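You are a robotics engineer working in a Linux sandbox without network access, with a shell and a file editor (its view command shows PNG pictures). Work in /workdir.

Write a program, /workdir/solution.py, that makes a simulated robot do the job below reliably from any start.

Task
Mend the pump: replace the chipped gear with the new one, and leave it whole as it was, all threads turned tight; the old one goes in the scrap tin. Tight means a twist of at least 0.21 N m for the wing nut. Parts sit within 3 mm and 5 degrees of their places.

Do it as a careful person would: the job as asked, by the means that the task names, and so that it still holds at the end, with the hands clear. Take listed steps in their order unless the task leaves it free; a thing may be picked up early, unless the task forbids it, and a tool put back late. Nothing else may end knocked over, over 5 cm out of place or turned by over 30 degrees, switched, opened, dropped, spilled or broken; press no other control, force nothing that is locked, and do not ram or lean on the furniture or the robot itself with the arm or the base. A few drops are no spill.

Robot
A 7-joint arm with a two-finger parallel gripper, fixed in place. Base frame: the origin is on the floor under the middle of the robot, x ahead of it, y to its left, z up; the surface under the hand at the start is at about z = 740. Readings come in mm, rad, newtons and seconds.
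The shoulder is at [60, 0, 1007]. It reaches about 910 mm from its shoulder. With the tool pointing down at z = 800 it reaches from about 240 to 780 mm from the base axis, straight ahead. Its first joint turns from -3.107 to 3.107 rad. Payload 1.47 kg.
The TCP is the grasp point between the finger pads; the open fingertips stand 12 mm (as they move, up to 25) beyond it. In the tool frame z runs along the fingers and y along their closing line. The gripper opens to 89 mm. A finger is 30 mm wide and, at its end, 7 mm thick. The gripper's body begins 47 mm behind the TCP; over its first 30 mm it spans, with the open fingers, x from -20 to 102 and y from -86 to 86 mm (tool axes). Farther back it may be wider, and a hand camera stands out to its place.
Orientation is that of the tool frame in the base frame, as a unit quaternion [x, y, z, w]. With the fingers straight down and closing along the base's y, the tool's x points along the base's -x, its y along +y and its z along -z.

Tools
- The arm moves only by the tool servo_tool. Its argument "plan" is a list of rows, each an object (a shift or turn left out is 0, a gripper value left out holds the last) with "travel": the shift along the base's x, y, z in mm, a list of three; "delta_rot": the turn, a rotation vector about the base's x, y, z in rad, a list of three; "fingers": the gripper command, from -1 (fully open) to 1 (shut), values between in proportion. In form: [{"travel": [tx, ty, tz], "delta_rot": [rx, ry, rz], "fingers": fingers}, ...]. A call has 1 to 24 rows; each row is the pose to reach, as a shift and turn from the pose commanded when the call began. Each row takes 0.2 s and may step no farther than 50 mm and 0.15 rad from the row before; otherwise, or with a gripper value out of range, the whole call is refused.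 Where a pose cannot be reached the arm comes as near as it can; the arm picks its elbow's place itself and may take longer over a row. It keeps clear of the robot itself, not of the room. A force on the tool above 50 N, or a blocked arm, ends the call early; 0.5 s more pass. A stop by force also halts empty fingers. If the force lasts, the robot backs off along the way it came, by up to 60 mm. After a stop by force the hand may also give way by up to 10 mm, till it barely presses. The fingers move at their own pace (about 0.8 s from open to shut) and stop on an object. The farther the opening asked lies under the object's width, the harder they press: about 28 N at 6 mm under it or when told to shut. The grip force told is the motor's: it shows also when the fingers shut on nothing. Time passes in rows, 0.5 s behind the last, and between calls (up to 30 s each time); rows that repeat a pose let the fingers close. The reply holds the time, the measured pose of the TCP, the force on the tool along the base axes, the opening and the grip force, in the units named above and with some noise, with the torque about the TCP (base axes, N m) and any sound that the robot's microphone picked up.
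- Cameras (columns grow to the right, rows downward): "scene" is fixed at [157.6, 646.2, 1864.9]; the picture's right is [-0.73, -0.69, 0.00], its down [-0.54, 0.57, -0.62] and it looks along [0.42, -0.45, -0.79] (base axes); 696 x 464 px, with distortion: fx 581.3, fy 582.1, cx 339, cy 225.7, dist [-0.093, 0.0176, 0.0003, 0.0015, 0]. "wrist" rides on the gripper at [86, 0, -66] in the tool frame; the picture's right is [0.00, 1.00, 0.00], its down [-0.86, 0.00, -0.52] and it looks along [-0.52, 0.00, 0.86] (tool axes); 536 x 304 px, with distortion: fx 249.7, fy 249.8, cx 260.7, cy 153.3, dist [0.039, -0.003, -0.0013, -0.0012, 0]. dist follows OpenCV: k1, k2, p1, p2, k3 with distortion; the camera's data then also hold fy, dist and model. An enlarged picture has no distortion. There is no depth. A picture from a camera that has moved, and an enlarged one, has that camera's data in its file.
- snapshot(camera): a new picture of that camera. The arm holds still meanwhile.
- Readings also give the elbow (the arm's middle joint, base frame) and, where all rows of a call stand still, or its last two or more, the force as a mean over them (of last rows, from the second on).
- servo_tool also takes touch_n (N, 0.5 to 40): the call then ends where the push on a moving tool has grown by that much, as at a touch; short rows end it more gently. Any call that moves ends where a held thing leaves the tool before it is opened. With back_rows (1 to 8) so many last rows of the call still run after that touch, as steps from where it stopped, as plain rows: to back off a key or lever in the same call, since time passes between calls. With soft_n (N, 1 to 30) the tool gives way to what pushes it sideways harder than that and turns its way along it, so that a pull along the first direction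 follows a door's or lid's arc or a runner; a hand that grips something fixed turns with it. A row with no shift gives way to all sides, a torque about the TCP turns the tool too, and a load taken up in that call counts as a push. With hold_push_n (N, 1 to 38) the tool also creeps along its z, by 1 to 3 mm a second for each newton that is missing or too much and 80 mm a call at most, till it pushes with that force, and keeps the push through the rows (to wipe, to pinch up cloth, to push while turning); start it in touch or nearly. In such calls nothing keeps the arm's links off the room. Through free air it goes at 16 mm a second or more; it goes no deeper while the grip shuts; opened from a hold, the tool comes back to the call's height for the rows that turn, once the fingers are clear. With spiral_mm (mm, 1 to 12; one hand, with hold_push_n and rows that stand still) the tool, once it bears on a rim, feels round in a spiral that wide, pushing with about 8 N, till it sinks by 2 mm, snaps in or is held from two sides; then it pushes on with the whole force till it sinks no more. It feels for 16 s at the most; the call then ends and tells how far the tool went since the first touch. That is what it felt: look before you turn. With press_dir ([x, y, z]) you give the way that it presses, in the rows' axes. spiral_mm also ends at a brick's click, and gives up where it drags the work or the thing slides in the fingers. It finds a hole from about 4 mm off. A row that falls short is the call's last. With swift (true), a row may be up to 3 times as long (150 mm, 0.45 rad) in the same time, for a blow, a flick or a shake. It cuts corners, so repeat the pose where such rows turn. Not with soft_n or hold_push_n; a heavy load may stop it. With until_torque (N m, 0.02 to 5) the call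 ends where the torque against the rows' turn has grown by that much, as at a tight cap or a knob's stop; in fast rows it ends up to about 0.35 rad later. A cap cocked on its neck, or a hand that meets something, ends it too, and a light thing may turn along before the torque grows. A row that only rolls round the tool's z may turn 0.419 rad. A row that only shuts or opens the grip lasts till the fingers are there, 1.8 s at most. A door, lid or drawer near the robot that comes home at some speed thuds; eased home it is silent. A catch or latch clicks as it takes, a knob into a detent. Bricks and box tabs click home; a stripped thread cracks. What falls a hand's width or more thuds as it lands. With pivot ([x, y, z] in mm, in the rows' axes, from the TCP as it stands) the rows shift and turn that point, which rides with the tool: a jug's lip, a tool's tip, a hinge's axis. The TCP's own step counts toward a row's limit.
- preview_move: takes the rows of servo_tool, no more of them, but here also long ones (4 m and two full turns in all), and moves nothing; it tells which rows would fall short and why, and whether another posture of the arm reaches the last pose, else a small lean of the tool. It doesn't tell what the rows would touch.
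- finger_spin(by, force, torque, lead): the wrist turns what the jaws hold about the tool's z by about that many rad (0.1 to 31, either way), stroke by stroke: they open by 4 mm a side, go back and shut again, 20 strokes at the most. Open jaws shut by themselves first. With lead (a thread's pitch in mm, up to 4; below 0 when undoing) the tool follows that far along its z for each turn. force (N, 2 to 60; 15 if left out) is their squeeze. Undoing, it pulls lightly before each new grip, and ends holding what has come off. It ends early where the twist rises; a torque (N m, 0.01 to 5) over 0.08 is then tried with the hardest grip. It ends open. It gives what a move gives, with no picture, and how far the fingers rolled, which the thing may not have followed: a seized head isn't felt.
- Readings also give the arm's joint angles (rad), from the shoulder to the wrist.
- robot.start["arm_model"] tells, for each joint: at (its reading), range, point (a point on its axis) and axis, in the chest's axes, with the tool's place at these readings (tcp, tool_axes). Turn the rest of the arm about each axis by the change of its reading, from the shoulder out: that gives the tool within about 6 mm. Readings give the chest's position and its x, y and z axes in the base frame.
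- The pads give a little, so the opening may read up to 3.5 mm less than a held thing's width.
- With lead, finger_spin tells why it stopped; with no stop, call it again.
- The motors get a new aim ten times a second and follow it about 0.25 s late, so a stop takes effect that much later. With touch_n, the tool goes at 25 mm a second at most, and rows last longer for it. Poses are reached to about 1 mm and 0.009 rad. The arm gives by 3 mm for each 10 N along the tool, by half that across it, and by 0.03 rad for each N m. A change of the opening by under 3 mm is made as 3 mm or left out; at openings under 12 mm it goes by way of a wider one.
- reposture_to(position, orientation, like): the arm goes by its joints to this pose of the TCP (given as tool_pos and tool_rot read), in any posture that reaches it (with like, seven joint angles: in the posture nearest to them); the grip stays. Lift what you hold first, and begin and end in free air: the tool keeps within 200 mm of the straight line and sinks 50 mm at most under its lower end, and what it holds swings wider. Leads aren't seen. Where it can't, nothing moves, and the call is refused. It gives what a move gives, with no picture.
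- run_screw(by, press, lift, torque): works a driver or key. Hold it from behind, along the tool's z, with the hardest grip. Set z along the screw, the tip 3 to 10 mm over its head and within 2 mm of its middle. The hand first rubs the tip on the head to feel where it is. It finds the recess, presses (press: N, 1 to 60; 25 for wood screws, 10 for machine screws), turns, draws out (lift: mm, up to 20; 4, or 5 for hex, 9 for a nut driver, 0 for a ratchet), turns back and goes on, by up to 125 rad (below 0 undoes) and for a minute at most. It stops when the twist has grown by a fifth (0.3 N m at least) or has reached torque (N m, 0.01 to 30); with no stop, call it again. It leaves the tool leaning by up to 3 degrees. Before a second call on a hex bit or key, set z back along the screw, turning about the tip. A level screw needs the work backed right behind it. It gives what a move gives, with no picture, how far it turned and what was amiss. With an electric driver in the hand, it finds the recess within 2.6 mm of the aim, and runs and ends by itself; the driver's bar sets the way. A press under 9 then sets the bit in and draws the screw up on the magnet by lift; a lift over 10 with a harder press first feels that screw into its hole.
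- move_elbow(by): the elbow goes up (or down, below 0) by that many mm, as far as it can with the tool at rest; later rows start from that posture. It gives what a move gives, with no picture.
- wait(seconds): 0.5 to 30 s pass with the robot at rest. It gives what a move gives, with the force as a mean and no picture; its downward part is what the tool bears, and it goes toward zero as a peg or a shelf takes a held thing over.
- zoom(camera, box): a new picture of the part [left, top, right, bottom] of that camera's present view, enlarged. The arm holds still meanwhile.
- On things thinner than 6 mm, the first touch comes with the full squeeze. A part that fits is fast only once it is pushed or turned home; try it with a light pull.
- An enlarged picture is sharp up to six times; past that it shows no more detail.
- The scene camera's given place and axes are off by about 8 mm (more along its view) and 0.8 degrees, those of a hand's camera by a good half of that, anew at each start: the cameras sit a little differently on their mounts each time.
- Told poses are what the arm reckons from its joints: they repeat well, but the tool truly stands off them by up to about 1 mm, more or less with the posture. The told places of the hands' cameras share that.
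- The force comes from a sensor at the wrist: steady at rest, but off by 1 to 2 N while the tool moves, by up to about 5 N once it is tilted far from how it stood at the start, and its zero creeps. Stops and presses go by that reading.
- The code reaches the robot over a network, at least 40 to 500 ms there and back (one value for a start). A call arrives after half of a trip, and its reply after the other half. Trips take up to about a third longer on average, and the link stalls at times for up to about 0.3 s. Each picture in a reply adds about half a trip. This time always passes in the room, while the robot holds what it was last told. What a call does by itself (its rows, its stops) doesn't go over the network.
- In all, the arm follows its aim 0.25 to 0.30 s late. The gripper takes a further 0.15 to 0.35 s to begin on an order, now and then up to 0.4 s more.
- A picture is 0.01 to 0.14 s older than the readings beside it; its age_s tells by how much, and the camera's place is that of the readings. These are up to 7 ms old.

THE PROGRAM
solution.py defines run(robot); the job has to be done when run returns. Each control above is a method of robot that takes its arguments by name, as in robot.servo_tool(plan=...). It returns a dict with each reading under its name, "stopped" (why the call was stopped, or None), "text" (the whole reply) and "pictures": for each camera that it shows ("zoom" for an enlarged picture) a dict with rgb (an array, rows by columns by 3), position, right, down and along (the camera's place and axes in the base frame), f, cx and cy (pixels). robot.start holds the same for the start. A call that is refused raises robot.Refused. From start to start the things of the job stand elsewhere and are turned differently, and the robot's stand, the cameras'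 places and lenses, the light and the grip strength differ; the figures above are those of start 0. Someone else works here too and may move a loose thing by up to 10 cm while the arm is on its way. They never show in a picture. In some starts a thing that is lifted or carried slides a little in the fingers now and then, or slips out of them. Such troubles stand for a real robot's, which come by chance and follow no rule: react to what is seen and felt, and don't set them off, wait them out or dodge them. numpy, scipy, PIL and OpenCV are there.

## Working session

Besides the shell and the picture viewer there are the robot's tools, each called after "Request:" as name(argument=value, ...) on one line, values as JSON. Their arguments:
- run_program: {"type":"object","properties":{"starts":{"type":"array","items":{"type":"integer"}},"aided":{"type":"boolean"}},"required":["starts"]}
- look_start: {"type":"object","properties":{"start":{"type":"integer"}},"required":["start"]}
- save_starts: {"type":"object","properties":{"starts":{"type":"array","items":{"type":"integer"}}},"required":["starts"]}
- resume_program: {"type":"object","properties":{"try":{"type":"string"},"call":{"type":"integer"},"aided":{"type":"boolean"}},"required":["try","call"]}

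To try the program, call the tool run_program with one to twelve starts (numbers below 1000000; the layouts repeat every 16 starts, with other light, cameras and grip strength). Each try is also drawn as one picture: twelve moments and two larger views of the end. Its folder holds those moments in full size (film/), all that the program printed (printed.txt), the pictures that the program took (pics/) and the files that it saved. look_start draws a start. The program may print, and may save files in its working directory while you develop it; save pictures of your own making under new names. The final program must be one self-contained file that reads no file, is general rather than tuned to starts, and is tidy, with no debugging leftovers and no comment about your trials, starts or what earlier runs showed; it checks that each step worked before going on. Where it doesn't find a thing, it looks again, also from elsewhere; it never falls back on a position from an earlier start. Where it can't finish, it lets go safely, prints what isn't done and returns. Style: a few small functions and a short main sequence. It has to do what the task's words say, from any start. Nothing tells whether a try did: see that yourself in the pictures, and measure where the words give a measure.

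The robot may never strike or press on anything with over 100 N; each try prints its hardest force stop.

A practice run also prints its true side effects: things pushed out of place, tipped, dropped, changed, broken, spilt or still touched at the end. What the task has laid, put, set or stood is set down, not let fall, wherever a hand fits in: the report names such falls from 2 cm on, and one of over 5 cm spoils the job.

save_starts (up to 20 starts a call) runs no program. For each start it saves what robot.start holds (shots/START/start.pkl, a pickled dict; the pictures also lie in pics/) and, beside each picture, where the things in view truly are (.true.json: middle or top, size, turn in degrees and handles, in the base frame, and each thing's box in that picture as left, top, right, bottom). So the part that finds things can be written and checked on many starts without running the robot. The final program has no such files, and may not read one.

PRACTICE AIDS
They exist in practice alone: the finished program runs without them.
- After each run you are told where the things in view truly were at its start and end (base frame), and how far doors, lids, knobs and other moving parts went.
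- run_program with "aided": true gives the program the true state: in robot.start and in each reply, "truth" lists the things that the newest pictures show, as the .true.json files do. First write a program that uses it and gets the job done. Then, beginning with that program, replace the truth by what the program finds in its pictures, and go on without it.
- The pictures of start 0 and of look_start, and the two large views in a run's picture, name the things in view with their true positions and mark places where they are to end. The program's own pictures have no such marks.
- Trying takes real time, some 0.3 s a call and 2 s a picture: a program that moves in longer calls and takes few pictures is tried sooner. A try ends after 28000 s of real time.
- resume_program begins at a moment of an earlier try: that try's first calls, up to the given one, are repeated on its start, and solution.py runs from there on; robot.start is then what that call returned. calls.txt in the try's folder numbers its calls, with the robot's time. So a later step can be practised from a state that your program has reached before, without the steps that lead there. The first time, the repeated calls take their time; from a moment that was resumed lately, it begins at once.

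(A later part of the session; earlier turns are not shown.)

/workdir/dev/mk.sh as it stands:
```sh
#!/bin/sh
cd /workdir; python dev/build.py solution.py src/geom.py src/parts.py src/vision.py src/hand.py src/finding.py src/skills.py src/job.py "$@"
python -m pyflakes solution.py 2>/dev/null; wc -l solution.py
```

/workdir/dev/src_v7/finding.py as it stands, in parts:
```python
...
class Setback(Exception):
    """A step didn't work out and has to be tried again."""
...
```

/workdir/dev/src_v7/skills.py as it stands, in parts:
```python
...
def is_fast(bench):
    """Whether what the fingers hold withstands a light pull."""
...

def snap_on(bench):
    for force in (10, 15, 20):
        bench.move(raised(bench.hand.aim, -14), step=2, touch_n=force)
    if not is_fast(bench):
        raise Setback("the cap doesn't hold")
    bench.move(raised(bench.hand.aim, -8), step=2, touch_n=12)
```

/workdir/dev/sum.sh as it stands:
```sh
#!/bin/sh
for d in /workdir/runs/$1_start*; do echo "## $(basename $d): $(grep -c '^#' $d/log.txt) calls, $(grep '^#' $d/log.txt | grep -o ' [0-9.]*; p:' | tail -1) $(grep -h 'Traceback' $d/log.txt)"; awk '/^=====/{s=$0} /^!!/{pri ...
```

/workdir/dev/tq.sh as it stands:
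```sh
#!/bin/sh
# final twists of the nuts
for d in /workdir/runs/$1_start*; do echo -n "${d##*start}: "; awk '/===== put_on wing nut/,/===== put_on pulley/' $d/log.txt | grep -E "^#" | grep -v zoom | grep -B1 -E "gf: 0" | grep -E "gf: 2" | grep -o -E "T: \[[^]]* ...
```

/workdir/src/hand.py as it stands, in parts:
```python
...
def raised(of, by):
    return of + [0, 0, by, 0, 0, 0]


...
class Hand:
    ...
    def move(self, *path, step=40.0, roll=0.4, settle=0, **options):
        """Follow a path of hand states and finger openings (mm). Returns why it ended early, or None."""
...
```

```bash
cd /workdir; for r in 030_start124 030_start125 030_start132 031_start140 034_start167 030_start127; do echo "## $r"; awk '/===== put_on shaft cap/,/===== free_hand/' runs/$r/log.txt | awk "/touch_n': 4/{f=1} f" | grep -E "^#|^!!" | grep -v zoom | head -12 | sed -E 's/ yaw .*//; s/T: \[[^]]*\]; //' | cut -c1-200; done; for f in runs/03[34]_start*/log.txt; do awk '/===== take_off shaft cap/,/===== take_off pulley/' $f | grep pop | sed -E 's/ yaw .*//; s/T: \[[^]]*\]; //'; done | head -30
```

```text
## 030_start124
#476  {'touch_n': 4} 1077.3; p: [635.5, 349.0, 878.7]; F: [-1.0, -1.1, 0.9]; gap: 21.6; gf: 27.7; stopped in row 6: touch; online
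#477  {'touch_n': 4} 1078.6; p: [634.7, 348.3, 872.2]; F: [-0.8, -1.5, -9.5]; gap: 21.6; gf: 27.6; heard: snap; stopped in row 3: touch; online
#478  {'touch_n': 10} 1080.8; p: [635.7, 349.1, 871.5]; F: [-6.6, -4.5, 6.3]; gap: 21.6; gf: 27.8
#479  {'touch_n': 15} 1082.9; p: [635.9, 349.2, 871.1]; F: [-2.4, -2.3, -1.1]; gap: 21.6; gf: 27.5; stopped in row 7: touch; online
#480  {'touch_n': 20} 1085.0; p: [635.5, 349.1, 870.9]; F: [-6.9, -4.8, 17.3]; gap: 21.6; gf: 28.1
#481   1086.2; p: [635.5, 349.2, 871.0]; F: [-5.0, -4.0, 13.5]; gap: 21.6; gf: 28.2
#482   1087.2; p: [635.7, 349.2, 870.9]; F: [-8.1, -4.7, 17.6]; gap: 21.6; gf: 27.5
#483  {'touch_n': 12} 1088.7; p: [637.1, 350.1, 867.3]; F: [-7.1, -4.6, 21.6]; gap: 21.2; gf: 27.8
#484   1091.7; p: [634.6, 348.9, 884.4]; F: [-0.5, -0.4, 0.0]; gap: 37.6; gf: 0.0
#485   1096.2; p: [634.2, 331.5, 922.6]; F: [-0.2, -1.0, 0.3]; gap: 88.7; gf: 0.1
#487   1100.0; p: [630.2, 346.9, 1012.4]; F: [-0.5, -0.9, 0.1]; gap: 88.7; gf: 0.0
## 030_start125
#468  {'touch_n': 4} 1100.0; p: [735.8, 147.0, 876.7]; F: [0.1, -0.3, 0.1]; gap: 21.5; gf: 28.0; stopped in row 5: touch; online
#469  {'touch_n': 4} 1101.5; p: [735.1, 146.9, 870.3]; F: [1.3, -0.5, -9.8]; gap: 21.5; gf: 28.0; heard: snap; stopped in row 3: touch; online
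#470  {'touch_n': 10} 1103.8; p: [736.4, 147.2, 869.5]; F: [-4.6, -1.9, 2.8]; gap: 21.5; gf: 27.8
#471  {'touch_n': 15} 1105.9; p: [736.6, 147.1, 869.4]; F: [-4.6, -1.7, -3.5]; gap: 21.5; gf: 27.9; stopped in row 7: touch; online
#472  {'touch_n': 20} 1108.2; p: [736.7, 147.1, 869.3]; F: [-10.6, -4.0, 11.8]; gap: 21.5; gf: 27.7
#473   1109.5; p: [736.7, 147.1, 869.4]; F: [-9.4, -3.6, 9.4]; gap: 21.5; gf: 28.0
#474   1110.5; p: [736.7, 147.1, 869.3]; F: [-10.4, -3.9, 11.8]; gap: 21.5; gf: 28.2
#475  {'touch_n': 12} 1112.2; p: [736.8, 147.1, 869.3]; F: [-14.2, -4.3, 20.9]; gap: 21.5; gf: 27.6
#476   1115.5; p: [735.0, 147.5, 882.0]; F: [0.4, 0.7, -0.6]; gap: 37.7; gf: 0.1
#477   1120.3; p: [736.2, 129.9, 922.4]; F: [0.4, 0.4, -0.2]; gap: 88.4; gf: 0.1
#479   1124.4; p: [711.2, 142.3, 1013.0]; F: [0.4, 0.5, 0.0]; gap: 88.4; gf: 0.1
## 030_start132
#447  {'touch_n': 4} 937.0; p: [584.5, 298.5, 877.5]; F: [-0.2, -0.5, 1.2]; gap: 21.6; gf: 27.8; stopped in row 5: touch; online
#448  {'touch_n': 4} 938.2; p: [584.1, 298.3, 871.1]; F: [2.4, 0.8, -8.2]; gap: 21.6; gf: 27.9; heard: snap; stopped in row 3: touch; online
#449  {'touch_n': 10} 940.6; p: [584.8, 298.5, 870.3]; F: [-0.9, -0.7, -0.1]; gap: 21.6; gf: 27.7; stopped in row 7: touch; online
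#450  {'touch_n': 15} 942.4; p: [585.0, 298.4, 870.3]; F: [-0.9, -0.4, 0.7]; gap: 21.6; gf: 27.5; stopped in row 6: touch; online
#451  {'touch_n': 20} 944.5; p: [585.0, 298.4, 870.2]; F: [-0.6, -0.2, 1.0]; gap: 21.6; gf: 27.9; stopped in row 7: touch; online
#452   945.5; p: [584.1, 298.6, 870.6]; F: [1.1, 0.0, -5.3]; gap: 21.6; gf: 28.6
#453   946.3; p: [584.4, 298.8, 870.5]; F: [-0.4, -0.4, -1.2]; gap: 21.6; gf: 28.0
#454  {'touch_n': 12} 947.9; p: [584.6, 298.7, 870.5]; F: [-0.6, -0.2, 0.6]; gap: 21.6; gf: 28.1; stopped in row 4: touch; online
#455   949.9; p: [584.5, 298.5, 906.0]; F: [-0.1, -0.1, 0.6]; gap: 37.6; gf: 0.1
#456   954.3; p: [583.4, 280.2, 910.1]; F: [0.0, -0.3, 0.7]; gap: 88.8; gf: 0.0
#458   957.8; p: [583.5, 297.6, 999.6]; F: [-0.1, 0.1, 0.7]; gap: 88.8; gf: 0.0
## 031_start140
#471  {'touch_n': 4} 1003.7; p: [635.1, 349.9, 878.1]; F: [-0.2, -0.6, 0.1]; gap: 21.5; gf: 27.9; stopped in row 6: touch; online
#472  {'touch_n': 4} 1004.8; p: [634.5, 349.5, 871.7]; F: [1.8, -1.0, -10.4]; gap: 21.5; gf: 27.8; heard: snap; stopped in row 3: touch; online
#473  {'touch_n': 10} 1006.8; p: [635.1, 350.2, 871.1]; F: [-5.0, -5.0, 3.4]; gap: 21.5; gf: 27.4
#474  {'touch_n': 15} 1008.9; p: [635.3, 350.3, 871.0]; F: [-2.5, -3.7, -4.4]; gap: 21.5; gf: 28.5; stopped in row 7: touch; online
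#475  {'touch_n': 20} 1010.9; p: [635.4, 350.3, 871.0]; F: [-8.1, -7.1, 12.1]; gap: 21.5; gf: 28.1
#476   1011.9; p: [635.4, 350.3, 871.0]; F: [-6.8, -6.5, 9.5]; gap: 21.5; gf: 28.0
#477   1012.7; p: [635.5, 350.3, 871.0]; F: [-8.1, -7.2, 12.2]; gap: 21.5; gf: 27.8
#478  {'touch_n': 12} 1014.3; p: [635.4, 350.3, 871.0]; F: [-3.0, -3.8, -3.7]; gap: 21.5; gf: 27.3; stopped in row 4: touch; online
#479   1016.5; p: [634.6, 350.3, 905.8]; F: [0.1, 0.0, -0.3]; gap: 37.7; gf: 0.1
#480   1021.0; p: [635.1, 332.3, 937.2]; F: [0.3, -0.2, 0.2]; gap: 88.8; gf: 0.0
#482   1024.8; p: [630.0, 347.5, 1026.6]; F: [0.3, -0.2, -0.1]; gap: 88.8; gf: 0.1
## 034_start167
#466  {'touch_n': 4} 1032.2; p: [685.0, 248.0, 877.2]; F: [-1.0, -0.1, 0.1]; gap: 21.7; gf: 27.8; stopped in row 5: touch; online
#467  {'touch_n': 4} 1033.5; p: [684.2, 247.6, 870.6]; F: [1.4, 0.4, -8.7]; gap: 21.7; gf: 27.9; heard: snap; stopped in row 3: touch; online
#468  {'touch_n': 10} 1035.7; p: [685.1, 248.0, 870.1]; F: [-5.2, -3.7, 2.8]; gap: 21.7; gf: 28.1
#469  {'touch_n': 15} 1037.8; p: [685.1, 248.1, 870.0]; F: [-3.5, -1.7, -4.6]; gap: 21.7; gf: 27.8; stopped in row 7: touch; online
#470  {'touch_n': 20} 1040.0; p: [685.2, 248.1, 870.0]; F: [-8.4, -5.0, 14.1]; gap: 21.7; gf: 28.1
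#471   1041.2; p: [685.2, 248.2, 870.0]; F: [-7.2, -4.4, 11.5]; gap: 21.7; gf: 28.1
#472   1042.1; p: [685.2, 248.2, 870.0]; F: [-8.3, -5.0, 14.3]; gap: 21.7; gf: 28.2
#473  {'touch_n': 12} 1043.9; p: [685.2, 248.2, 869.9]; F: [-3.6, -2.1, -1.4]; gap: 21.7; gf: 27.7; stopped in row 4: touch; online
#474   1046.7; p: [684.2, 248.2, 906.3]; F: [-0.7, 0.4, -0.3]; gap: 37.6; gf: 0.1
#475   1050.9; p: [684.7, 230.6, 938.3]; F: [-0.6, 0.5, -0.5]; gap: 88.9; gf: 0.0
#477   1054.6; p: [680.2, 246.4, 1027.7]; F: [-0.6, 0.4, -1.1]; gap: 88.9; gf: 0.0
## 030_start127
#472  {'touch_n': 4} 1008.3; p: [586.8, 297.0, 873.9]; F: [0.8, -0.3, 0.5]; gap: 21.6; gf: 27.9; stopped in row 6: touch; online
#473  {'touch_n': 4} 1009.5; p: [586.8, 297.3, 873.8]; F: [0.7, -0.2, 1.0]; gap: 21.6; gf: 27.9; stopped in row 3: touch; online
#474  {'touch_n': 10} 1011.7; p: [587.0, 297.0, 867.8]; F: [0.2, -0.4, 1.3]; gap: 21.6; gf: 28.0; stopped in row 7: touch; online
#475  {'touch_n': 15} 1013.8; p: [586.8, 296.9, 867.7]; F: [0.1, -0.6, 1.6]; gap: 21.6; gf: 28.1; stopped in row 7: touch; online
#476  {'touch_n': 20} 1016.1; p: [587.0, 297.0, 867.8]; F: [0.2, -0.5, 1.5]; gap: 21.6; gf: 27.7; stopped in row 7: touch; online
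#477   1017.2; p: [586.1, 297.0, 869.8]; F: [0.8, 0.0, 0.0]; gap: 21.6; gf: 27.6
#478   1018.1; p: [586.1, 296.8, 867.6]; F: [0.7, -0.8, 1.6]; gap: 21.6; gf: 27.7
!! Setback: the cap doesn't hold.
#479   1021.0; p: [424.0, 218.8, 818.8]; F: [0.8, 0.4, 0.4]; gap: 21.6; gf: 28.1
#480   1022.0; p: [423.3, 219.3, 790.7]; F: [0.9, 0.3, 0.2]; gap: 21.6; gf: 27.7
#481  {'touch_n': 3} 1024.9; p: [423.6, 219.3, 765.7]; F: [0.8, 0.1, 0.7]; gap: 21.6; gf: 28.2; stopped in row 11: touch; online
#482   1026.7; p: [423.1, 218.5, 800.7]; F: [0.7, 0.4, 0.0]; gap: 37.6; gf: 0.1
#63  {'touch_n': 30} 117.3; p: [736.1, 146.2, 887.3]; F: [-0.6, 0.0, -0.2]; gap: 21.7; gf: 27.6; heard: pop
#73  {'touch_n': 30} 121.4; p: [634.8, 248.3, 887.6]; F: [0.0, -0.2, -0.1]; gap: 21.6; gf: 28.3; heard: pop
#70  {'touch_n': 30} 145.3; p: [585.0, 298.0, 887.7]; F: [-0.1, -0.5, 0.0]; gap: 21.6; gf: 28.3; heard: pop
#64  {'touch_n': 30} 114.3; p: [585.3, 197.2, 887.8]; F: [-0.2, 0.2, 0.4]; gap: 21.6; gf: 27.7; heard: pop
#55  {'touch_n': 30} 96.9; p: [584.6, 298.3, 887.6]; F: [-0.4, 0.5, 0.1]; gap: 21.6; gf: 28.3; heard: pop
#57  {'touch_n': 30} 115.2; p: [584.8, 197.5, 888.0]; F: [0.0, -0.2, -0.6]; gap: 21.8; gf: 28.4; heard: pop
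#59  {'touch_n': 30} 97.1; p: [685.0, 248.1, 887.4]; F: [0.1, -0.2, 0.0]; gap: 21.6; gf: 27.9; heard: pop
#68  {'touch_n': 30} 126.2; p: [685.0, 247.9, 886.7]; F: [-0.5, 0.1, -0.1]; gap: 21.8; gf: 28.1; heard: pop
#60  {'touch_n': 30} 123.6; p: [635.6, 297.1, 887.0]; F: [-0.5, 0.5, -0.1]; gap: 21.6; gf: 28.1; heard: pop
#64  {'touch_n': 30} 127.8; p: [584.8, 147.3, 887.2]; F: [-0.1, -0.1, -0.2]; gap: 21.6; gf: 27.9; heard: pop
#52  {'touch_n': 30} 116.2; p: [585.9, 197.1, 887.2]; F: [-0.2, 0.2, 0.0]; gap: 21.6; gf: 27.6; heard: pop
#51  {'touch_n': 30} 98.0; p: [584.6, 297.7, 887.5]; F: [-0.1, -0.2, -0.3]; gap: 22.0; gf: 27.7; heard: pop
#62  {'touch_n': 30} 115.4; p: [635.9, 348.2, 888.7]; F: [-0.1, -0.2, -0.2]; gap: 21.5; gf: 27.7; heard: pop
#64  {'touch_n': 30} 120.0; p: [735.6, 147.6, 887.9]; F: [0.1, 0.3, -0.3]; gap: 21.6; gf: 27.9; heard: pop
#65  {'touch_n': 30} 142.0; p: [585.2, 147.5, 887.7]; F: [0.1, 0.1, -0.1]; gap: 21.6; gf: 27.7; heard: pop
#78  {'touch_n': 30} 146.2; p: [585.0, 297.9, 886.8]; F: [0.3, 0.6, -0.2]; gap: 21.5; gf: 27.8; heard: pop
#64  {'touch_n': 30} 125.2; p: [584.5, 198.6, 887.7]; F: [-0.1, 0.3, -0.2]; gap: 21.6; gf: 27.4; heard: pop
#62  {'touch_n': 30} 103.0; p: [635.3, 247.6, 887.0]; F: [0.1, 0.0, -0.3]; gap: 21.6; gf: 27.2; heard: pop
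#50  {'touch_n': 30} 102.1; p: [584.8, 297.8, 887.1]; F: [-0.3, 0.1, 0.2]; gap: 21.6; gf: 28.0; heard: pop
#52  {'touch_n': 30} 112.0; p: [584.2, 199.3, 887.8]; F: [0.1, 0.1, 0.2]; gap: 21.6; gf: 28.3; heard: pop
#60  {'touch_n': 30} 100.9; p: [585.5, 297.4, 888.0]; F: [-0.7, 0.1, 0.0]; gap: 21.6; gf: 27.8; heard: pop
#65  {'touch_n': 30} 118.8; p: [585.4, 197.2, 887.3]; F: [0.1, 0.1, -0.2]; gap: 21.5; gf: 27.8; heard: pop
#68  {'touch_n': 30} 106.9; p: [685.6, 247.4, 887.2]; F: [0.3, 0.0, -0.4]; gap: 21.6; gf: 27.6; heard: pop
#67  {'touch_n': 30} 121.8; p: [684.9, 247.9, 887.0]; F: [-0.2, 0.2, -0.1]; gap: 21.7; gf: 28.0; heard: pop
```

```bash
cd /workdir; for f in runs/03[01234]_start*/log.txt; do awk -v f=${f:5:12} '/^=====/{s=$2" "$3" "$4} /^#/{l=$0} /OFF/{ gsub(/[\[\]]/," "); z=$5; if ((z>3||z<-3 || $2>4) && s !~ /put_on shaft cap/ && s !~ /free_hand/) {match(l,/F: \[[^]]*\]/); F=substr(l,RSTART,RLENGTH); match(l,/gf: [0-9.]*/); g=substr(l,RSTART,RLENGTH); print f, s, $0, F, g}}' $f; done > /tmp/off.txt; wc -l /tmp/off.txt; grep -v -E "wing nut.*gf: 2" /tmp/off.txt | head -40
```

```text
180 /tmp/off.txt
030_start118 take_off pulley      OFF 4.0  0.8 0.3 3.9  F: [0.6, -0.4, 2.1] gf: 0.5
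030_start118 scrap chipped gear     OFF 3.3  1.  0.1 3.2  F: [1.1, -0.1, 0.5] gf: 28.3
030_start118 scrap chipped gear     OFF 3.5  1.2 0.3 3.2  F: [0.9, 0.3, 0.4] gf: 27.9
030_start125 take_off wing nut     OFF 4.2  0.7 0.3 4.1  F: [0.1, 0.4, 1.6] gf: 0.1
030_start125 scrap chipped gear     OFF 3.4  -0.5 -1.  -3.2  F: [0.1, -0.1, -2.2] gf: 27.9
031_start134 scrap chipped gear     OFF 5.4   1.7 -0.5  5.1  F: [-0.2, 0.3, 0.0] gf: 27.9
031_start135 scrap chipped gear     OFF 4.0   0.9 -0.   3.9  F: [0.0, 1.0, 0.6] gf: 28.1
031_start141 put_on wing nut     OFF 3.6   1.4 -0.2  3.3  F: [0.3, -1.5, 3.9] gf: 0.2
032_start105 again wing nut     OFF 5.4  1.4 2.2 4.7  F: [-0.7, 0.8, 7.1] gf: 1.4
032_start105 again wing nut     OFF 5.9  3.2 1.4 4.8  F: [0.0, 0.6, 8.5] gf: 0.9
032_start107 again wing nut     OFF 5.6  2.7 1.6 4.6  F: [1.4, -1.3, 8.0] gf: 0.8
033_start141 take_off shaft cap     OFF 3.2  0.8 0.1 3.1  F: [-0.4, 0.3, 1.3] gf: 0.0
033_start141 take_off pulley      OFF 3.3   0.5 -0.4  3.2  F: [-0.2, 0.2, 1.4] gf: 0.3
033_start141 take_off pulley      OFF 3.5  -0.7  0.3 -3.4  F: [-0.1, 0.6, -4.0] gf: 27.9
034_start161 scrap chipped gear     OFF 3.4  0.7 0.2 3.3  F: [0.0, -0.2, -0.5] gf: 28.1
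034_start167 scrap chipped gear     OFF 4.4   0.9 -0.1  4.3  F: [0.2, 0.1, -0.7] gf: 27.7
```

```bash
cd /workdir; export PYTHONDONTWRITEBYTECODE=1; python - <<'E'
p='src/skills.py'; s=open(p).read()
old=s[s.index('def snap_on(bench):'):]
new='''def snap_on(bench):
    """Press the cap home, harder each time, and try it with a pull."""
    for force in (10, 14, 18):
        bench.move(raised(bench.hand.aim, -30), step=2, touch_n=force)
    if not is_fast(bench):
        raise Setback("the cap doesn't hold")
'''
open(p,'w').write(s.replace(old,new))
E
dev/mk.sh dev/dbg.py
```

```text
1480 solution.py
```

Request:
run_program(starts=[168,169,170,171,172,173,174,175,176,177,178,179])

```text
start 168: the program ran to its end; ended at 1324 s after 532 calls; force stops 0; side effects: none; picture: runs/035_start168/film.png
truly, at the start (base frame, mm): new gear middle [539.0, 5.0, 774.0], turned 38.0 degrees; pump cover middle [635.0, 280.0, 804.0], turned -90.0 degrees; belt pulley middle [635.0, 298.0, 828.0], turned -90.0 degrees; wing nut middle [635.0, 332.0, 813.0], turned -90.0 degrees; wing nut middle [635.0, 228.0, 813.0], turned -90.0 degrees; yellow shaft cap middle [635.0, 298.0, 851.0], turned -90.0 degrees; tin top [740.0, 30.0, 756.0], turned -90.0 degrees; pump body middle [635.0, 280.0, 784.0], turned -90.0 degrees
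truly, at the end (base frame, mm): pump cover middle [635.0, 280.0, 804.0], turned -90.0 degrees; belt pulley middle [635.0, 298.0, 828.0], turned -90.0 degrees; wing nut middle [635.0, 331.0, 813.0], turned -121.0 degrees; wing nut middle [634.0, 227.0, 813.0], turned 52.0 degrees; yellow shaft cap middle [635.0, 298.0, 851.0], turned -90.0 degrees; chipped gear middle [740.0, 30.0, 778.0], turned -72.0 degrees; tin top [740.0, 30.0, 756.0], turned -90.0 degrees; pump body middle [634.0, 279.0, 784.0], turned -90.0 degrees; pump parts board middle [675.0, 280.0, 751.0], turned -90.0 degrees
Setback: the new gear doesn't go in.
The pump is mended.

start 169: the program ran to its end; ended at 996 s after 462 calls; force stops 0; side effects: none; picture: runs/035_start169/film.png
truly, at the start (base frame, mm): new gear middle [511.0, -129.0, 774.0], turned -90.0 degrees; pump cover middle [585.0, 130.0, 804.0], turned -90.0 degrees; belt pulley middle [585.0, 148.0, 828.0], turned -90.0 degrees; wing nut middle [585.0, 182.0, 813.0], turned -90.0 degrees; wing nut middle [585.0, 78.0, 813.0], turned -90.0 degrees; yellow shaft cap middle [585.0, 148.0, 851.0], turned -90.0 degrees; tin top [690.0, -120.0, 756.0], turned -90.0 degrees; scrap tin middle [690.0, -120.0, 767.0], turned -90.0 degrees
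truly, at the end (base frame, mm): pump cover middle [585.0, 130.0, 804.0], turned -90.0 degrees; belt pulley middle [585.0, 148.0, 828.0], turned -91.0 degrees; wing nut middle [585.0, 182.0, 813.0], turned -124.0 degrees; wing nut middle [585.0, 78.0, 813.0], turned 55.0 degrees; yellow shaft cap middle [585.0, 148.0, 851.0], turned -91.0 degrees; chipped gear middle [690.0, -120.0, 778.0], turned -73.0 degrees; tin top [690.0, -120.0, 756.0], turned -90.0 degrees; pump body middle [585.0, 130.0, 784.0], turned -90.0 degrees; pump parts board middle [625.0, 130.0, 751.0], turned -90.0 degrees; gear pump leaflet middle [895.0, 130.0, 873.0], turned -90.0 degrees
The pump is mended.

start 170: the program ran to its end; ended at 972 s after 475 calls; force stops 0; side effects: none; picture: runs/035_start170/film.png
truly, at the start (base frame, mm): new gear middle [550.0, -71.0, 774.0], turned -21.0 degrees; pump cover middle [585.0, 180.0, 804.0], turned -90.0 degrees; belt pulley middle [585.0, 198.0, 828.0], turned -90.0 degrees; wing nut middle [585.0, 232.0, 813.0], turned -90.0 degrees; wing nut middle [585.0, 128.0, 813.0], turned -90.0 degrees; yellow shaft cap middle [585.0, 198.0, 851.0], turned -90.0 degrees; tin top [690.0, -70.0, 756.0], turned -90.0 degrees; pump body middle [585.0, 180.0, 784.0], turned -90.0 degrees
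truly, at the end (base frame, mm): pump cover middle [585.0, 180.0, 804.0], turned -90.0 degrees; belt pulley middle [585.0, 198.0, 828.0], turned -91.0 degrees; wing nut middle [584.0, 232.0, 813.0], turned -162.0 degrees; wing nut middle [585.0, 128.0, 813.0], turned 53.0 degrees; yellow shaft cap middle [585.0, 198.0, 851.0], turned -90.0 degrees; chipped gear middle [691.0, -70.0, 778.0], turned -72.0 degrees; tin top [690.0, -70.0, 756.0], turned -90.0 degrees; pump body middle [585.0, 180.0, 784.0], turned -90.0 degrees; pump parts board middle [625.0, 180.0, 751.0], turned -90.0 degrees; gear pump leaflet middle [895.0, 180.0, 873.0], turned -90.0 degrees
Setback: the wing nut has moved.
The pump is mended.

start 171: the program ran to its end; ended at 1161 s after 524 calls; force stops 0; side effects: none; picture: runs/035_start171/film.png
truly, at the start (base frame, mm): new gear middle [516.0, 150.0, 774.0], turned -112.0 degrees; pump cover middle [585.0, 280.0, 804.0], turned -90.0 degrees; belt pulley middle [585.0, 298.0, 828.0], turned -90.0 degrees; wing nut middle [585.0, 332.0, 813.0], turned -90.0 degrees; wing nut middle [585.0, 228.0, 813.0], turned -90.0 degrees; yellow shaft cap middle [585.0, 298.0, 851.0], turned -90.0 degrees; tin top [575.0, -1.0, 756.0], turned -1.0 degrees; pump body middle [585.0, 280.0, 784.0], turned -90.0 degrees; pump parts board middle [625.0, 280.0, 751.0], turned -90.0 degrees
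truly, at the end (base frame, mm): pump cover middle [585.0, 279.0, 804.0], turned -90.0 degrees; belt pulley middle [585.0, 298.0, 828.0], turned -94.0 degrees; wing nut middle [585.0, 332.0, 813.0], turned 15.0 degrees; wing nut middle [584.0, 228.0, 813.0], turned 54.0 degrees; yellow shaft cap middle [585.0, 297.0, 851.0], turned -91.0 degrees; chipped gear middle [576.0, 0.0, 778.0], turned -72.0 degrees; tin top [575.0, -1.0, 756.0], turned -1.0 degrees; pump body middle [585.0, 280.0, 784.0], turned -90.0 degrees; pump parts board middle [625.0, 280.0, 751.0], turned -90.0 degrees; gear pump leaflet middle [898.0, 274.0, 873.0], turned -89.0 degrees
Setback: the new gear slipped out of the fingers.
Setback: the wing nut slipped out of the fingers.
The pump is mended.

start 172: the program ran to its end; ended at 1201 s after 567 calls; force stops 0; side effects: none; picture: runs/035_start172/film.png
truly, at the start (base frame, mm): new gear middle [590.0, 76.0, 774.0], turned -158.0 degrees; pump cover middle [635.0, 330.0, 804.0], turned -90.0 degrees; belt pulley middle [635.0, 348.0, 828.0], turned -90.0 degrees; wing nut middle [635.0, 382.0, 813.0], turned -90.0 degrees; wing nut middle [635.0, 278.0, 813.0], turned -90.0 degrees; yellow shaft cap middle [635.0, 348.0, 851.0], turned -90.0 degrees; tin top [740.0, 80.0, 756.0], turned -90.0 degrees
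truly, at the end (base frame, mm): pump cover middle [623.0, 327.0, 804.0], turned -92.0 degrees; belt pulley middle [623.0, 345.0, 828.0], turned -91.0 degrees; wing nut middle [624.0, 379.0, 813.0], turned -127.0 degrees; wing nut middle [621.0, 275.0, 813.0], turned 51.0 degrees; yellow shaft cap middle [623.0, 345.0, 851.0], turned -92.0 degrees; chipped gear middle [740.0, 80.0, 778.0], turned -74.0 degrees; tin top [739.0, 80.0, 756.0], turned -90.0 degrees; pump body middle [622.0, 327.0, 784.0], turned -92.0 degrees; pump parts board middle [674.0, 330.0, 751.0], turned -90.0 degrees
Setback: the wing nut slipped out of the fingers.
Setback: the arm stopped: stopped in row 6: the held thing left the tool; the commanded pose is now the measured one.
Setback: the arm stopped: stopped in row 6: the held thing left the tool; the commanded pose is now the measured one.
Setback: the arm stopped: stopped in row 6: the held thing left the tool; the commanded pose is now the measured one.
Setback: the new gear doesn't go in.
The pump is mended.

start 173: the program ran to its end; ended at 1102 s after 476 calls; force stops 0; side effects: none; picture: runs/035_start173/film.png
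truly, at the start (base frame, mm): new gear middle [658.0, -43.0, 774.0], turned -100.0 degrees; pump cover middle [735.0, 130.0, 804.0], turned -90.0 degrees; belt pulley middle [735.0, 148.0, 828.0], turned -90.0 degrees; wing nut middle [735.0, 182.0, 813.0], turned -90.0 degrees; wing nut middle [735.0, 78.0, 813.0], turned -90.0 degrees; yellow shaft cap middle [735.0, 148.0, 851.0], turned -90.0 degrees; tin top [840.0, -120.0, 756.0], turned -90.0 degrees
truly, at the end (base frame, mm): pump cover middle [733.0, 131.0, 804.0], turned -90.0 degrees; belt pulley middle [734.0, 148.0, 828.0], turned -90.0 degrees; wing nut middle [733.0, 182.0, 813.0], turned -158.0 degrees; wing nut middle [734.0, 78.0, 813.0], turned 51.0 degrees; yellow shaft cap middle [733.0, 148.0, 851.0], turned -89.0 degrees; chipped gear middle [836.0, -117.0, 777.0], turned -10.0 degrees; tin top [840.0, -120.0, 756.0], turned -90.0 degrees; pump body middle [733.0, 130.0, 784.0], turned -90.0 degrees; pump parts board middle [775.0, 130.0, 751.0], turned -90.0 degrees
Setback: the wing nut has moved.
The pump is mended.

start 174: the program ran to its end; ended at 1353 s after 614 calls; force stops 0; side effects: none; picture: runs/035_start174/film.png
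truly, at the start (base frame, mm): new gear middle [452.0, -38.0, 761.0], turned 100.0 degrees; pump cover middle [585.0, 130.0, 804.0], turned -90.0 degrees; belt pulley middle [585.0, 148.0, 828.0], turned -90.0 degrees; wing nut middle [585.0, 182.0, 813.0], turned -90.0 degrees; wing nut middle [585.0, 78.0, 813.0], turned -90.0 degrees; yellow shaft cap middle [585.0, 148.0, 851.0], turned -90.0 degrees; tin top [690.0, -120.0, 756.0], turned -90.0 degrees
truly, at the end (base frame, mm): pump cover middle [586.0, 131.0, 804.0], turned -90.0 degrees; belt pulley middle [586.0, 148.0, 828.0], turned -16.0 degrees; wing nut middle [586.0, 182.0, 813.0], turned -126.0 degrees; wing nut middle [585.0, 78.0, 813.0], turned -131.0 degrees; yellow shaft cap middle [586.0, 148.0, 851.0], turned -90.0 degrees; chipped gear middle [690.0, -119.0, 778.0], turned -73.0 degrees; tin top [690.0, -120.0, 756.0], turned -90.0 degrees; pump body middle [585.0, 130.0, 784.0], turned -90.0 degrees; pump parts board middle [625.0, 130.0, 751.0], turned -90.0 degrees; gear pump leaflet middle [895.0, 130.0, 873.0], turned -90.0 degrees
Setback: the wing nut slipped out of the fingers.
Setback: the fingers missed the wing nut.
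Setback: the wing nut slipped out of the fingers.
Setback: the pulley slipped out of the fingers.
The pump is mended.

start 175: the program ran to its end; ended at 1244 s after 556 calls; force stops 0; side effects: none; picture: runs/035_start175/film.png
truly, at the start (base frame, mm): new gear middle [531.0, 35.0, 773.0], turned -4.0 degrees; pump cover middle [585.0, 280.0, 804.0], turned -90.0 degrees; belt pulley middle [585.0, 298.0, 828.0], turned -90.0 degrees; wing nut middle [585.0, 332.0, 813.0], turned -90.0 degrees; wing nut middle [585.0, 228.0, 813.0], turned -90.0 degrees; yellow shaft cap middle [585.0, 298.0, 851.0], turned -90.0 degrees; tin top [690.0, 30.0, 756.0], turned -90.0 degrees; pump body middle [585.0, 280.0, 784.0], turned -90.0 degrees; pump parts board middle [625.0, 280.0, 751.0], turned -90.0 degrees
truly, at the end (base frame, mm): pump cover middle [584.0, 281.0, 804.0], turned -90.0 degrees; belt pulley middle [584.0, 299.0, 828.0], turned -20.0 degrees; wing nut middle [584.0, 332.0, 813.0], turned -125.0 degrees; wing nut middle [585.0, 228.0, 813.0], turned -119.0 degrees; yellow shaft cap middle [584.0, 298.0, 851.0], turned -87.0 degrees; chipped gear middle [690.0, 32.0, 778.0], turned -75.0 degrees; tin top [690.0, 30.0, 756.0], turned -90.0 degrees; pump body middle [584.0, 280.0, 784.0], turned -90.0 degrees; pump parts board middle [625.0, 280.0, 751.0], turned -90.0 degrees; gear pump leaflet middle [895.0, 280.0, 873.0], turned -90.0 degrees
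Setback: the pulley slipped out of the fingers.
Setback: the pulley slipped out of the fingers.
Setback: the wing nut slipped out of the fingers.
The pump is mended.

start 176: the program ran to its end; ended at 983 s after 467 calls; force stops 0; side effects: none; picture: runs/035_start176/film.png
truly, at the start (base frame, mm): new gear middle [545.0, -81.0, 774.0], turned -129.0 degrees; pump cover middle [585.0, 180.0, 804.0], turned -90.0 degrees; belt pulley middle [585.0, 198.0, 828.0], turned -90.0 degrees; wing nut middle [585.0, 232.0, 813.0], turned -90.0 degrees; wing nut middle [585.0, 128.0, 813.0], turned -90.0 degrees; yellow shaft cap middle [585.0, 198.0, 851.0], turned -90.0 degrees; tin top [690.0, -70.0, 756.0], turned -90.0 degrees; pump body middle [585.0, 180.0, 784.0], turned -90.0 degrees
truly, at the end (base frame, mm): pump cover middle [585.0, 181.0, 804.0], turned -90.0 degrees; belt pulley middle [585.0, 199.0, 828.0], turned -92.0 degrees; wing nut middle [585.0, 232.0, 813.0], turned -122.0 degrees; wing nut middle [585.0, 128.0, 813.0], turned 53.0 degrees; yellow shaft cap middle [585.0, 198.0, 851.0], turned -88.0 degrees; chipped gear middle [691.0, -70.0, 778.0], turned -72.0 degrees; tin top [690.0, -70.0, 756.0], turned -90.0 degrees; pump body middle [585.0, 180.0, 784.0], turned -90.0 degrees; pump parts board middle [625.0, 180.0, 751.0], turned -90.0 degrees; gear pump leaflet middle [893.0, 167.0, 873.0], turned -90.0 degrees
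The pump is mended.

start 177: the program ran to its end; ended at 969 s after 463 calls; force stops 0; side effects: none; picture: runs/035_start177/film.png
truly, at the start (base frame, mm): new gear middle [553.0, 68.0, 773.0], turned 121.0 degrees; pump cover middle [635.0, 230.0, 804.0], turned -90.0 degrees; belt pulley middle [635.0, 248.0, 828.0], turned -90.0 degrees; wing nut middle [635.0, 282.0, 813.0], turned -90.0 degrees; wing nut middle [635.0, 178.0, 813.0], turned -90.0 degrees; yellow shaft cap middle [635.0, 248.0, 851.0], turned -90.0 degrees; tin top [740.0, -20.0, 756.0], turned -90.0 degrees
truly, at the end (base frame, mm): pump cover middle [634.0, 230.0, 804.0], turned -90.0 degrees; belt pulley middle [634.0, 248.0, 828.0], turned -90.0 degrees; wing nut middle [634.0, 282.0, 813.0], turned -125.0 degrees; wing nut middle [634.0, 178.0, 813.0], turned 58.0 degrees; yellow shaft cap middle [634.0, 248.0, 851.0], turned -87.0 degrees; chipped gear middle [740.0, -20.0, 778.0], turned -75.0 degrees; tin top [740.0, -20.0, 756.0], turned -90.0 degrees; pump body middle [634.0, 230.0, 784.0], turned -90.0 degrees; pump parts board middle [675.0, 230.0, 751.0], turned -90.0 degrees; gear pump leaflet middle [948.0, 263.0, 873.0], turned -89.0 degrees
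The pump is mended.

start 178: the program ran to its end; ended at 1093 s after 455 calls; force stops 0; side effects: none; picture: runs/035_start178/film.png
truly, at the start (base frame, mm): new gear middle [559.0, 151.0, 774.0], turned 44.0 degrees; pump cover middle [585.0, 280.0, 804.0], turned -90.0 degrees; belt pulley middle [585.0, 298.0, 828.0], turned -90.0 degrees; wing nut middle [585.0, 332.0, 813.0], turned -90.0 degrees; wing nut middle [585.0, 228.0, 813.0], turned -90.0 degrees; yellow shaft cap middle [585.0, 298.0, 851.0], turned -90.0 degrees; tin top [645.0, 37.0, 756.0], turned 86.0 degrees; pump body middle [585.0, 280.0, 784.0], turned -90.0 degrees
truly, at the end (base frame, mm): pump cover middle [585.0, 281.0, 804.0], turned -90.0 degrees; belt pulley middle [585.0, 299.0, 828.0], turned -92.0 degrees; wing nut middle [585.0, 333.0, 813.0], turned -122.0 degrees; wing nut middle [585.0, 229.0, 813.0], turned 50.0 degrees; yellow shaft cap middle [585.0, 298.0, 851.0], turned -89.0 degrees; chipped gear middle [645.0, 38.0, 778.0], turned -72.0 degrees; tin top [645.0, 38.0, 756.0], turned 86.0 degrees; pump body middle [585.0, 281.0, 784.0], turned -90.0 degrees; pump parts board middle [625.0, 281.0, 751.0], turned -90.0 degrees; gear pump leaflet middle [895.0, 276.0, 873.0], turned -90.0 degrees; scrap tin middle [645.0, 38.0, 767.0], turned 86.0 degrees
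The pump is mended.

start 179: the program ran to its end; ended at 1284 s after 514 calls; force stops 0; side effects: none; picture: runs/035_start179/film.png
truly, at the start (base frame, mm): new gear middle [493.0, -83.0, 774.0], turned -66.0 degrees; pump cover middle [585.0, 180.0, 804.0], turned -90.0 degrees; belt pulley middle [585.0, 198.0, 828.0], turned -90.0 degrees; wing nut middle [585.0, 232.0, 813.0], turned -90.0 degrees; wing nut middle [585.0, 128.0, 813.0], turned -90.0 degrees; yellow shaft cap middle [585.0, 198.0, 851.0], turned -90.0 degrees; tin top [690.0, -70.0, 756.0], turned -90.0 degrees; pump body middle [585.0, 180.0, 784.0], turned -90.0 degrees; pump parts board middle [625.0, 180.0, 751.0], turned -90.0 degrees
truly, at the end (base frame, mm): pump cover middle [585.0, 181.0, 804.0], turned -90.0 degrees; belt pulley middle [585.0, 198.0, 828.0], turned -90.0 degrees; wing nut middle [585.0, 232.0, 813.0], turned -127.0 degrees; wing nut middle [585.0, 128.0, 813.0], turned 48.0 degrees; yellow shaft cap middle [585.0, 198.0, 851.0], turned -89.0 degrees; chipped gear middle [690.0, -69.0, 778.0], turned -72.0 degrees; tin top [690.0, -70.0, 756.0], turned -90.0 degrees; pump body middle [585.0, 180.0, 784.0], turned -90.0 degrees; pump parts board middle [625.0, 180.0, 751.0], turned -90.0 degrees; gear pump leaflet middle [895.0, 180.0, 873.0], turned -90.0 degrees
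Setback: the wing nut slipped out of the fingers.
Setback: the wing nut slipped out of the fingers.
The pump is mended.
```

```bash
cd /workdir; dev/tq.sh 035; dev/sum.sh 035 | grep -E -A7 "172|168"; f=runs/035_start172/log.txt; n=$(grep -n "the arm stopped" $f | head -1 | cut -d: -f1); sed -n "$((n-28)),$((n+62))p" $f | grep -v zoom | sed -E 's/ j .*//' | cut -c1-250
```

```text
168: 0.39 0.34 
169: 0.35 0.32 
170: 0.37 0.36 
171: 0.32 0.33 
172: 0.35 0.36 
173: 0.36 0.32 
174: 0.37 0.38 
175: 0.55 0.33 0.36 
176: 0.35 0.31 
177: 0.37 0.34 
178: 0.42 0.35 
179: 0.39 0.36 
## 035_start168: 532 calls,  1324.1; p: 
363 put_on new gear !! Setback: the new gear doesn't go in.
746 free_hand !! The pump is mended.
 [take_off shaft cap: pop ] [put_on shaft cap: ]
## 035_start169: 462 calls,  995.6; p: 
626 free_hand !! The pump is mended.
 [take_off shaft cap: pop ] [put_on shaft cap: ]
## 035_start170: 475 calls,  971.9; p: 
--
## 035_start172: 567 calls,  1200.6; p: 
236 take_off wing nut !! Setback: the wing nut slipped out of the fingers.
278 take_off wing nut !! Setback: the arm stopped: stopped in row 6: the held thing left the tool; the commanded pose is now the measured one.
302 take_off wing nut !! Setback: the arm stopped: stopped in row 6: the held thing left the tool; the commanded pose is now the measured one.
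325 take_off wing nut !! Setback: the arm stopped: stopped in row 6: the held thing left the tool; the commanded pose is now the measured one.
480 put_on new gear !! Setback: the new gear doesn't go in.
809 free_hand !! The pump is mended.
 [take_off shaft cap: pop ] [put_on shaft cap: ]
#187   386.4; p: [430.0, 129.8, 1049.4]; F: [0.2, 0.2, -0.1]; T: [-0.01, 0.02, 0.01]; gap: 88.9; gf: 0.1 yaw -312 lean 0
#188 reposture_to  388.6; p: [430.2, 130.2, 1050.4]; F: [0.1, 0.1, 0.2]; T: [-0.01, -0.01, 0.02]; gap: 88.9; gf: 0.1 yaw -312 lean 0
#189   393.9; p: [572.2, 269.1, 949.9]; F: [0.0, 0.1, 0.0]; T: [-0.01, 0.01, -0.01]; gap: 88.9; gf: 0.0 yaw -490 lean 0
#190   396.7; p: [634.5, 329.2, 906.9]; F: [-0.1, 0.2, -0.1]; T: [-0.01, -0.02, 0.0]; gap: 88.9; gf: 0.0 yaw -51 lean 0
    REFINE1f 0.53 pump at [634.1 329.  783.6] yaw 90.2 tilt 0.0
    PUMP pump at [634.1 329.  783.6] yaw 90.2 tilt 0.0 [-0.5 -0.7  5.1] gear 0.0
#192   399.3; p: [430.0, 130.2, 1049.6]; F: [-0.2, 0.1, -0.1]; T: [0.0, -0.03, 0.01]; gap: 88.9; gf: 0.1 yaw -51 lean 0
#193 reposture_to  401.4; p: [429.7, 130.0, 1050.0]; F: [-0.2, 0.1, -0.2]; T: [0.01, -0.03, 0.01]; gap: 88.9; gf: 0.1 yaw -51 lean 0
#194   406.6; p: [573.0, 233.2, 993.5]; F: [-0.2, 0.0, -0.1]; T: [0.0, -0.04, 0.01]; gap: 88.9; gf: 0.0 yaw 127 lean 0
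#195   409.4; p: [635.1, 277.5, 969.0]; F: [0.2, 0.1, 0.1]; T: [0.0, 0.03, 0.01]; gap: 88.9; gf: 0.1 yaw -312 lean 0
    REFINE1 0.64 wing nut at [634.9 277.5 819.1] yaw 125.3 tilt 0.0
    RECOG 0.63 wing nut [635. 278. 810.] [(0.63, 0), (0.63, 0), (0.22, 117), (0.2, 113)] 0.9s wing nut at [634.9 277.5 819.1] yaw 125.3 tilt 0.0
    REFINE1 0.14 wing nut at [634.9 277.4 828.6] yaw 79.5 tilt 179.1
    GRIP proper w 3.2 tip [ 0.  0. 11.] line [ 0. -1.  0.] lean 0 0.0s
#197   415.7; p: [635.4, 277.3, 931.5]; F: [0.0, -0.3, 0.1]; T: [0.04, -0.01, 0.02]; gap: 88.9; gf: 0.0 yaw -133 lean 0
#198   420.2; p: [634.9, 278.0, 915.0]; F: [0.1, -0.1, 0.0]; T: [0.02, 0.01, 0.01]; gap: 19.5; gf: 0.1 yaw -55 lean 0
#199   421.8; p: [635.4, 277.3, 881.3]; F: [-0.1, 0.2, -0.1]; T: [-0.02, -0.03, 0.02]; gap: 19.5; gf: 0.2 yaw -55 lean 0
    REFINE2 0.64 wing nut at [634.8 277.5 819. ] yaw 125.0 tilt 0.0
    RECOG 0.66 wing nut [635. 277. 810.] [(0.66, 0), (0.66, 0), (0.51, 177), (0.42, 177)] 0.9s wing nut at [635.  277.3 818.6] yaw 124.9 tilt 0.0
    REFINE1 0.24 wing nut at [635.5 276.7 825.5] yaw -65.0 tilt 176.8
#201   424.6; p: [635.1, 277.0, 870.6]; F: [0.1, 0.2, -0.2]; T: [-0.04, 0.0, 0.02]; gap: 19.5; gf: 0.0 yaw -55 lean 0
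#202  {'touch_n': 5} 426.4; p: [635.0, 277.0, 846.1]; F: [-0.1, -0.1, 0.0]; T: [0.02, -0.03, 0.0]; gap: 19.5; gf: 0.0 yaw -55 lean 0
#203   427.8; p: [635.1, 277.0, 846.1]; F: [0.1, 0.1, 0.0]; T: [0.01, -0.05, 0.01]; gap: 3.1; gf: 24.9 yaw -55 lean 0
#204   432.1; p: [635.1, 277.1, 846.6]; F: [0.4, 0.1, -0.1]; T: [0.05, -0.01, -0.01]; gap: 3.1; gf: 25.5 yaw 125 lean 0
#205   434.1; p: [634.3, 279.4, 851.2]; F: [-0.4, -0.5, 1.3]; T: [-0.02, 0.01, 0.0]; gap: 0.0; gf: 22.6; stopped in row 6: the held thing left the tool; the commanded pose is now the measured one yaw -121 lean 0
!! Setback: the arm stopped: stopped in row 6: the held thing left the tool; the commanded pose is now the measured one.
#206   436.5; p: [634.0, 279.3, 889.9]; F: [0.0, 0.0, 0.0]; T: [-0.01, -0.01, 0.01]; gap: 16.0; gf: 0.0 yaw -121 lean 0
#207   442.5; p: [634.5, 326.5, 906.3]; F: [-0.2, 0.2, -0.2]; T: [-0.02, -0.04, 0.02]; gap: 16.0; gf: 0.1 yaw -301 lean 0
#208   444.7; p: [634.1, 328.9, 906.3]; F: [-0.1, -0.1, 0.0]; T: [0.02, -0.01, 0.01]; gap: 88.9; gf: 0.1 yaw -308 lean 0
    REFINE1f 0.51 pump at [629.3 327.3 783.6] yaw 89.5 tilt 0.0
    PUMP pump at [629.3 327.3 783.6] yaw 89.5 tilt 0.0 [-0.5 -0.7  5.1] gear 0.0
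#210   448.1; p: [635.4, 277.0, 968.8]; F: [0.0, 0.1, -0.1]; T: [-0.02, 0.0, 0.01]; gap: 88.9; gf: 0.0 yaw -219 lean 0
    REFINE1 0.19 wing nut at [629.9 275.2 820.6] yaw 134.3 tilt 0.0
    RECOG 0.57 wing nut [635. 278. 810.] [(0.57, 0), (0.41, 178), (0.38, 47), (0.3, 86)] 0.8s wing nut at [628.8 275.2 819.7] yaw 125.6 tilt 0.0
    REFINE1 0.24 wing nut at [629.4 273.6 833.1] yaw 114.8 tilt 173.4
    GRIP proper w 3.2 tip [-0.  0. 11.] line [-0.  1.  0.] lean 0 0.0s
#212   452.2; p: [629.0, 275.3, 915.5]; F: [0.2, 0.0, -0.4]; T: [0.01, 0.03, 0.0]; gap: 19.5; gf: 0.0 yaw -235 lean 0
#213   453.8; p: [628.5, 276.0, 881.7]; F: [0.0, 0.1, -0.3]; T: [0.0, -0.01, 0.01]; gap: 19.5; gf: 0.0 yaw -235 lean 0
    REFINE2 0.58 wing nut at [628.2 275.6 818.8] yaw 125.9 tilt 0.0
    RECOG 0.61 wing nut [629. 275. 811.] [(0.61, 0), (0.61, 0), (0.49, 177), (0.43, 179)] 0.9s wing nut at [628.1 275.8 818.5] yaw 125.9 tilt 0.0
    REFINE1 0.19 wing nut at [628.3 276.9 825.5] yaw -29.5 tilt 177.1
#215   455.8; p: [628.9, 275.9, 871.5]; F: [0.1, -0.1, -0.1]; T: [0.03, 0.01, 0.01]; gap: 19.5; gf: 0.0 yaw -235 lean 0
    OFF 1.6 [0.7 0.3 1.4]
#216  {'touch_n': 5} 458.4; p: [627.9, 276.1, 846.0]; F: [0.1, 0.1, -0.2]; T: [0.01, 0.01, 0.01]; gap: 19.5; gf: 0.1 yaw -235 lean 0
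#217   459.8; p: [628.0, 276.1, 846.1]; F: [0.2, 0.1, -0.2]; T: [0.02, 0.0, -0.02]; gap: 3.1; gf: 25.3 yaw -234 lean 0
#218   461.3; p: [628.3, 276.4, 846.8]; F: [-0.6, -0.5, 1.9]; T: [0.0, -0.04, -0.03]; gap: 0.0; gf: 21.7; stopped in row 6: the held thing left the tool; the commanded pose is now the measured one yaw -122 lean 0
!! Setback: the arm stopped: stopped in row 6: the held thing left the tool; the commanded pose is now the measured one.
#219   463.3; p: [627.7, 276.1, 886.8]; F: [0.2, 0.2, -0.2]; T: [-0.03, 0.02, 0.02]; gap: 16.0; gf: 0.1 yaw -122 lean 0
#220   467.2; p: [628.9, 327.3, 907.1]; F: [0.1, 0.1, -0.3]; T: [-0.03, 0.02, 0.01]; gap: 88.9; gf: 0.0 yaw -181 lean 0
    REFINE1f 0.52 pump at [628.8 327.6 783.6] yaw 89.1 tilt 0.0
    PUMP pump at [628.8 327.6 783.6] yaw 89.1 tilt 0.0 [-0.5 -0.7  5.1] gear 0.0
#222   470.6; p: [628.2, 275.4, 968.4]; F: [0.0, 0.1, -0.4]; T: [0.0, -0.01, 0.01]; gap: 88.9; gf: 0.0 yaw -91 lean 0
    REFINE1 0.65 wing nut at [628.3 275.3 818.9] yaw 125.5 tilt 0.0
    RECOG 0.65 wing nut [628. 276. 810.] [(0.65, 0), (0.44, 177), (0.42, 179), (0.23, 46)] 0.8s wing nut at [628.3 275.3 818.9] yaw 125.5 tilt 0.0
    REFINE1 0.21 wing nut at [628.4 275.6 828.8] yaw 90.9 tilt 179.0
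    GRIP proper w 3.2 tip [ 0.  0. 11.] line [ 0. -1.  0.] lean 0 0.0s
#224   475.3; p: [628.6, 275.3, 914.9]; F: [0.3, 0.2, -0.2]; T: [-0.01, 0.03, 0.01]; gap: 19.5; gf: 0.2 yaw -55 lean 0
#225   476.2; p: [627.3, 274.9, 879.3]; F: [0.0, 0.0, -0.9]; T: [0.0, -0.01, 0.0]; gap: 19.5; gf: 0.1 yaw -55 lean 0
    REFINE2 0.63 wing nut at [628.3 275.4 819.6] yaw 125.8 tilt 0.0
    RECOG 0.67 wing nut [628. 275. 810.] [(0.67, 0), (0.54, 178), (0.47, 179), (0.47, 4)] 0.9s wing nut at [628.7 274.9 818.8] yaw 125.8 tilt 0.0
    REFINE1 0.22 wing nut at [629.9 274.7 825.5] yaw -58.5 tilt 177.0
#227   478.3; p: [628.3, 275.4, 871.3]; F: [-0.2, 0.0, 0.0]; T: [0.01, -0.04, 0.0]; gap: 19.5; gf: 0.0 yaw -54 lean 0
#228  {'touch_n': 5} 480.1; p: [628.0, 275.7, 846.8]; F: [0.2, 0.1, -0.3]; T: [-0.01, 0.02, 0.01]; gap: 19.5; gf: 0.1 yaw -54 lean 0
#229   481.3; p: [628.1, 275.8, 846.9]; F: [0.7, 0.4, -0.2]; T: [0.02, 0.01, -0.03]; gap: 3.1; gf: 26.3 yaw -54 lean 0
#230   485.5; p: [628.5, 275.2, 847.0]; F: [0.1, 0.3, -0.3]; T: [-0.02, 0.0, -0.03]; gap: 3.1; gf: 25.3 yaw -234 lean 0
#231   487.4; p: [625.4, 279.5, 850.4]; F: [0.0, 0.0, 0.1]; T: [0.03, 0.0, 0.0]; gap: 0.0; gf: 22.5; stopped in row 6: the held thing left the tool; the commanded pose is now the measured one yaw -124 lean 0
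!! Setback: the arm stopped: stopped in row 6: the held thing left the tool; the commanded pose is now the measured one.
#232   489.5; p: [627.0, 279.5, 891.4]; F: [-0.1, -0.2, -0.1]; T: [0.04, -0.04, 0.01]; gap: 16.0; gf: 0.0 yaw -124 lean 0
    OFF 1.9 [ 1.6 -0.3  1. ]
#233   494.8; p: [630.4, 327.5, 907.1]; F: [0.1, 0.0, -0.2]; T: [0.0, 0.01, 0.02]; gap: 88.9; gf: 0.1 yaw -1 lean 0
    OFF 1.6 [ 1.6 -0.1  0.2]
    REFINE1f 0.52 pump at [622.1 325.8 783.6] yaw 88.7 tilt 0.0
    PUMP pump at [622.1 325.8 783.6] yaw 88.7 tilt 0.0 [-0.5 -0.7  5.1] gear 0.0
#235   500.2; p: [628.6, 291.9, 950.4]; F: [0.1, 0.3, -0.6]; T: [-0.03, 0.01, 0.01]; gap: 88.9; gf: 0.1 yaw 176 lean 1
#236   503.2; p: [628.5, 275.4, 969.7]; F: [0.1, 0.1, -0.4]; T: [-0.01, 0.0, 0.01]; gap: 88.9; gf: 0.0 yaw -272 lean 0
    REFINE1 0.09 wing nut at [625.1 272.4 817.4] yaw 123.9 tilt 0.0
    RECOG 0.67 wing nut [628. 275. 811.] [(0.67, 0), (0.44, 6), (0.35, 177), (0.32, 37)] 0.9s wing nut at [620.7 274.1 819.3] yaw 124.7 tilt 0.0
    REFINE1 0.21 wing nut at [620.8 273.5 830.5] yaw -178.6 tilt 177.1
    GRIP proper w 3.2 tip [ 0.  0. 11.] line [0. 1. 0.] lean 0 0.0s
#238   507.6; p: [620.4, 273.8, 915.9]; F: [-0.1, 0.2, -0.1]; T: [-0.01, -0.02, 0.02]; gap: 18.7; gf: 0.1 yaw -235 lean 1
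```

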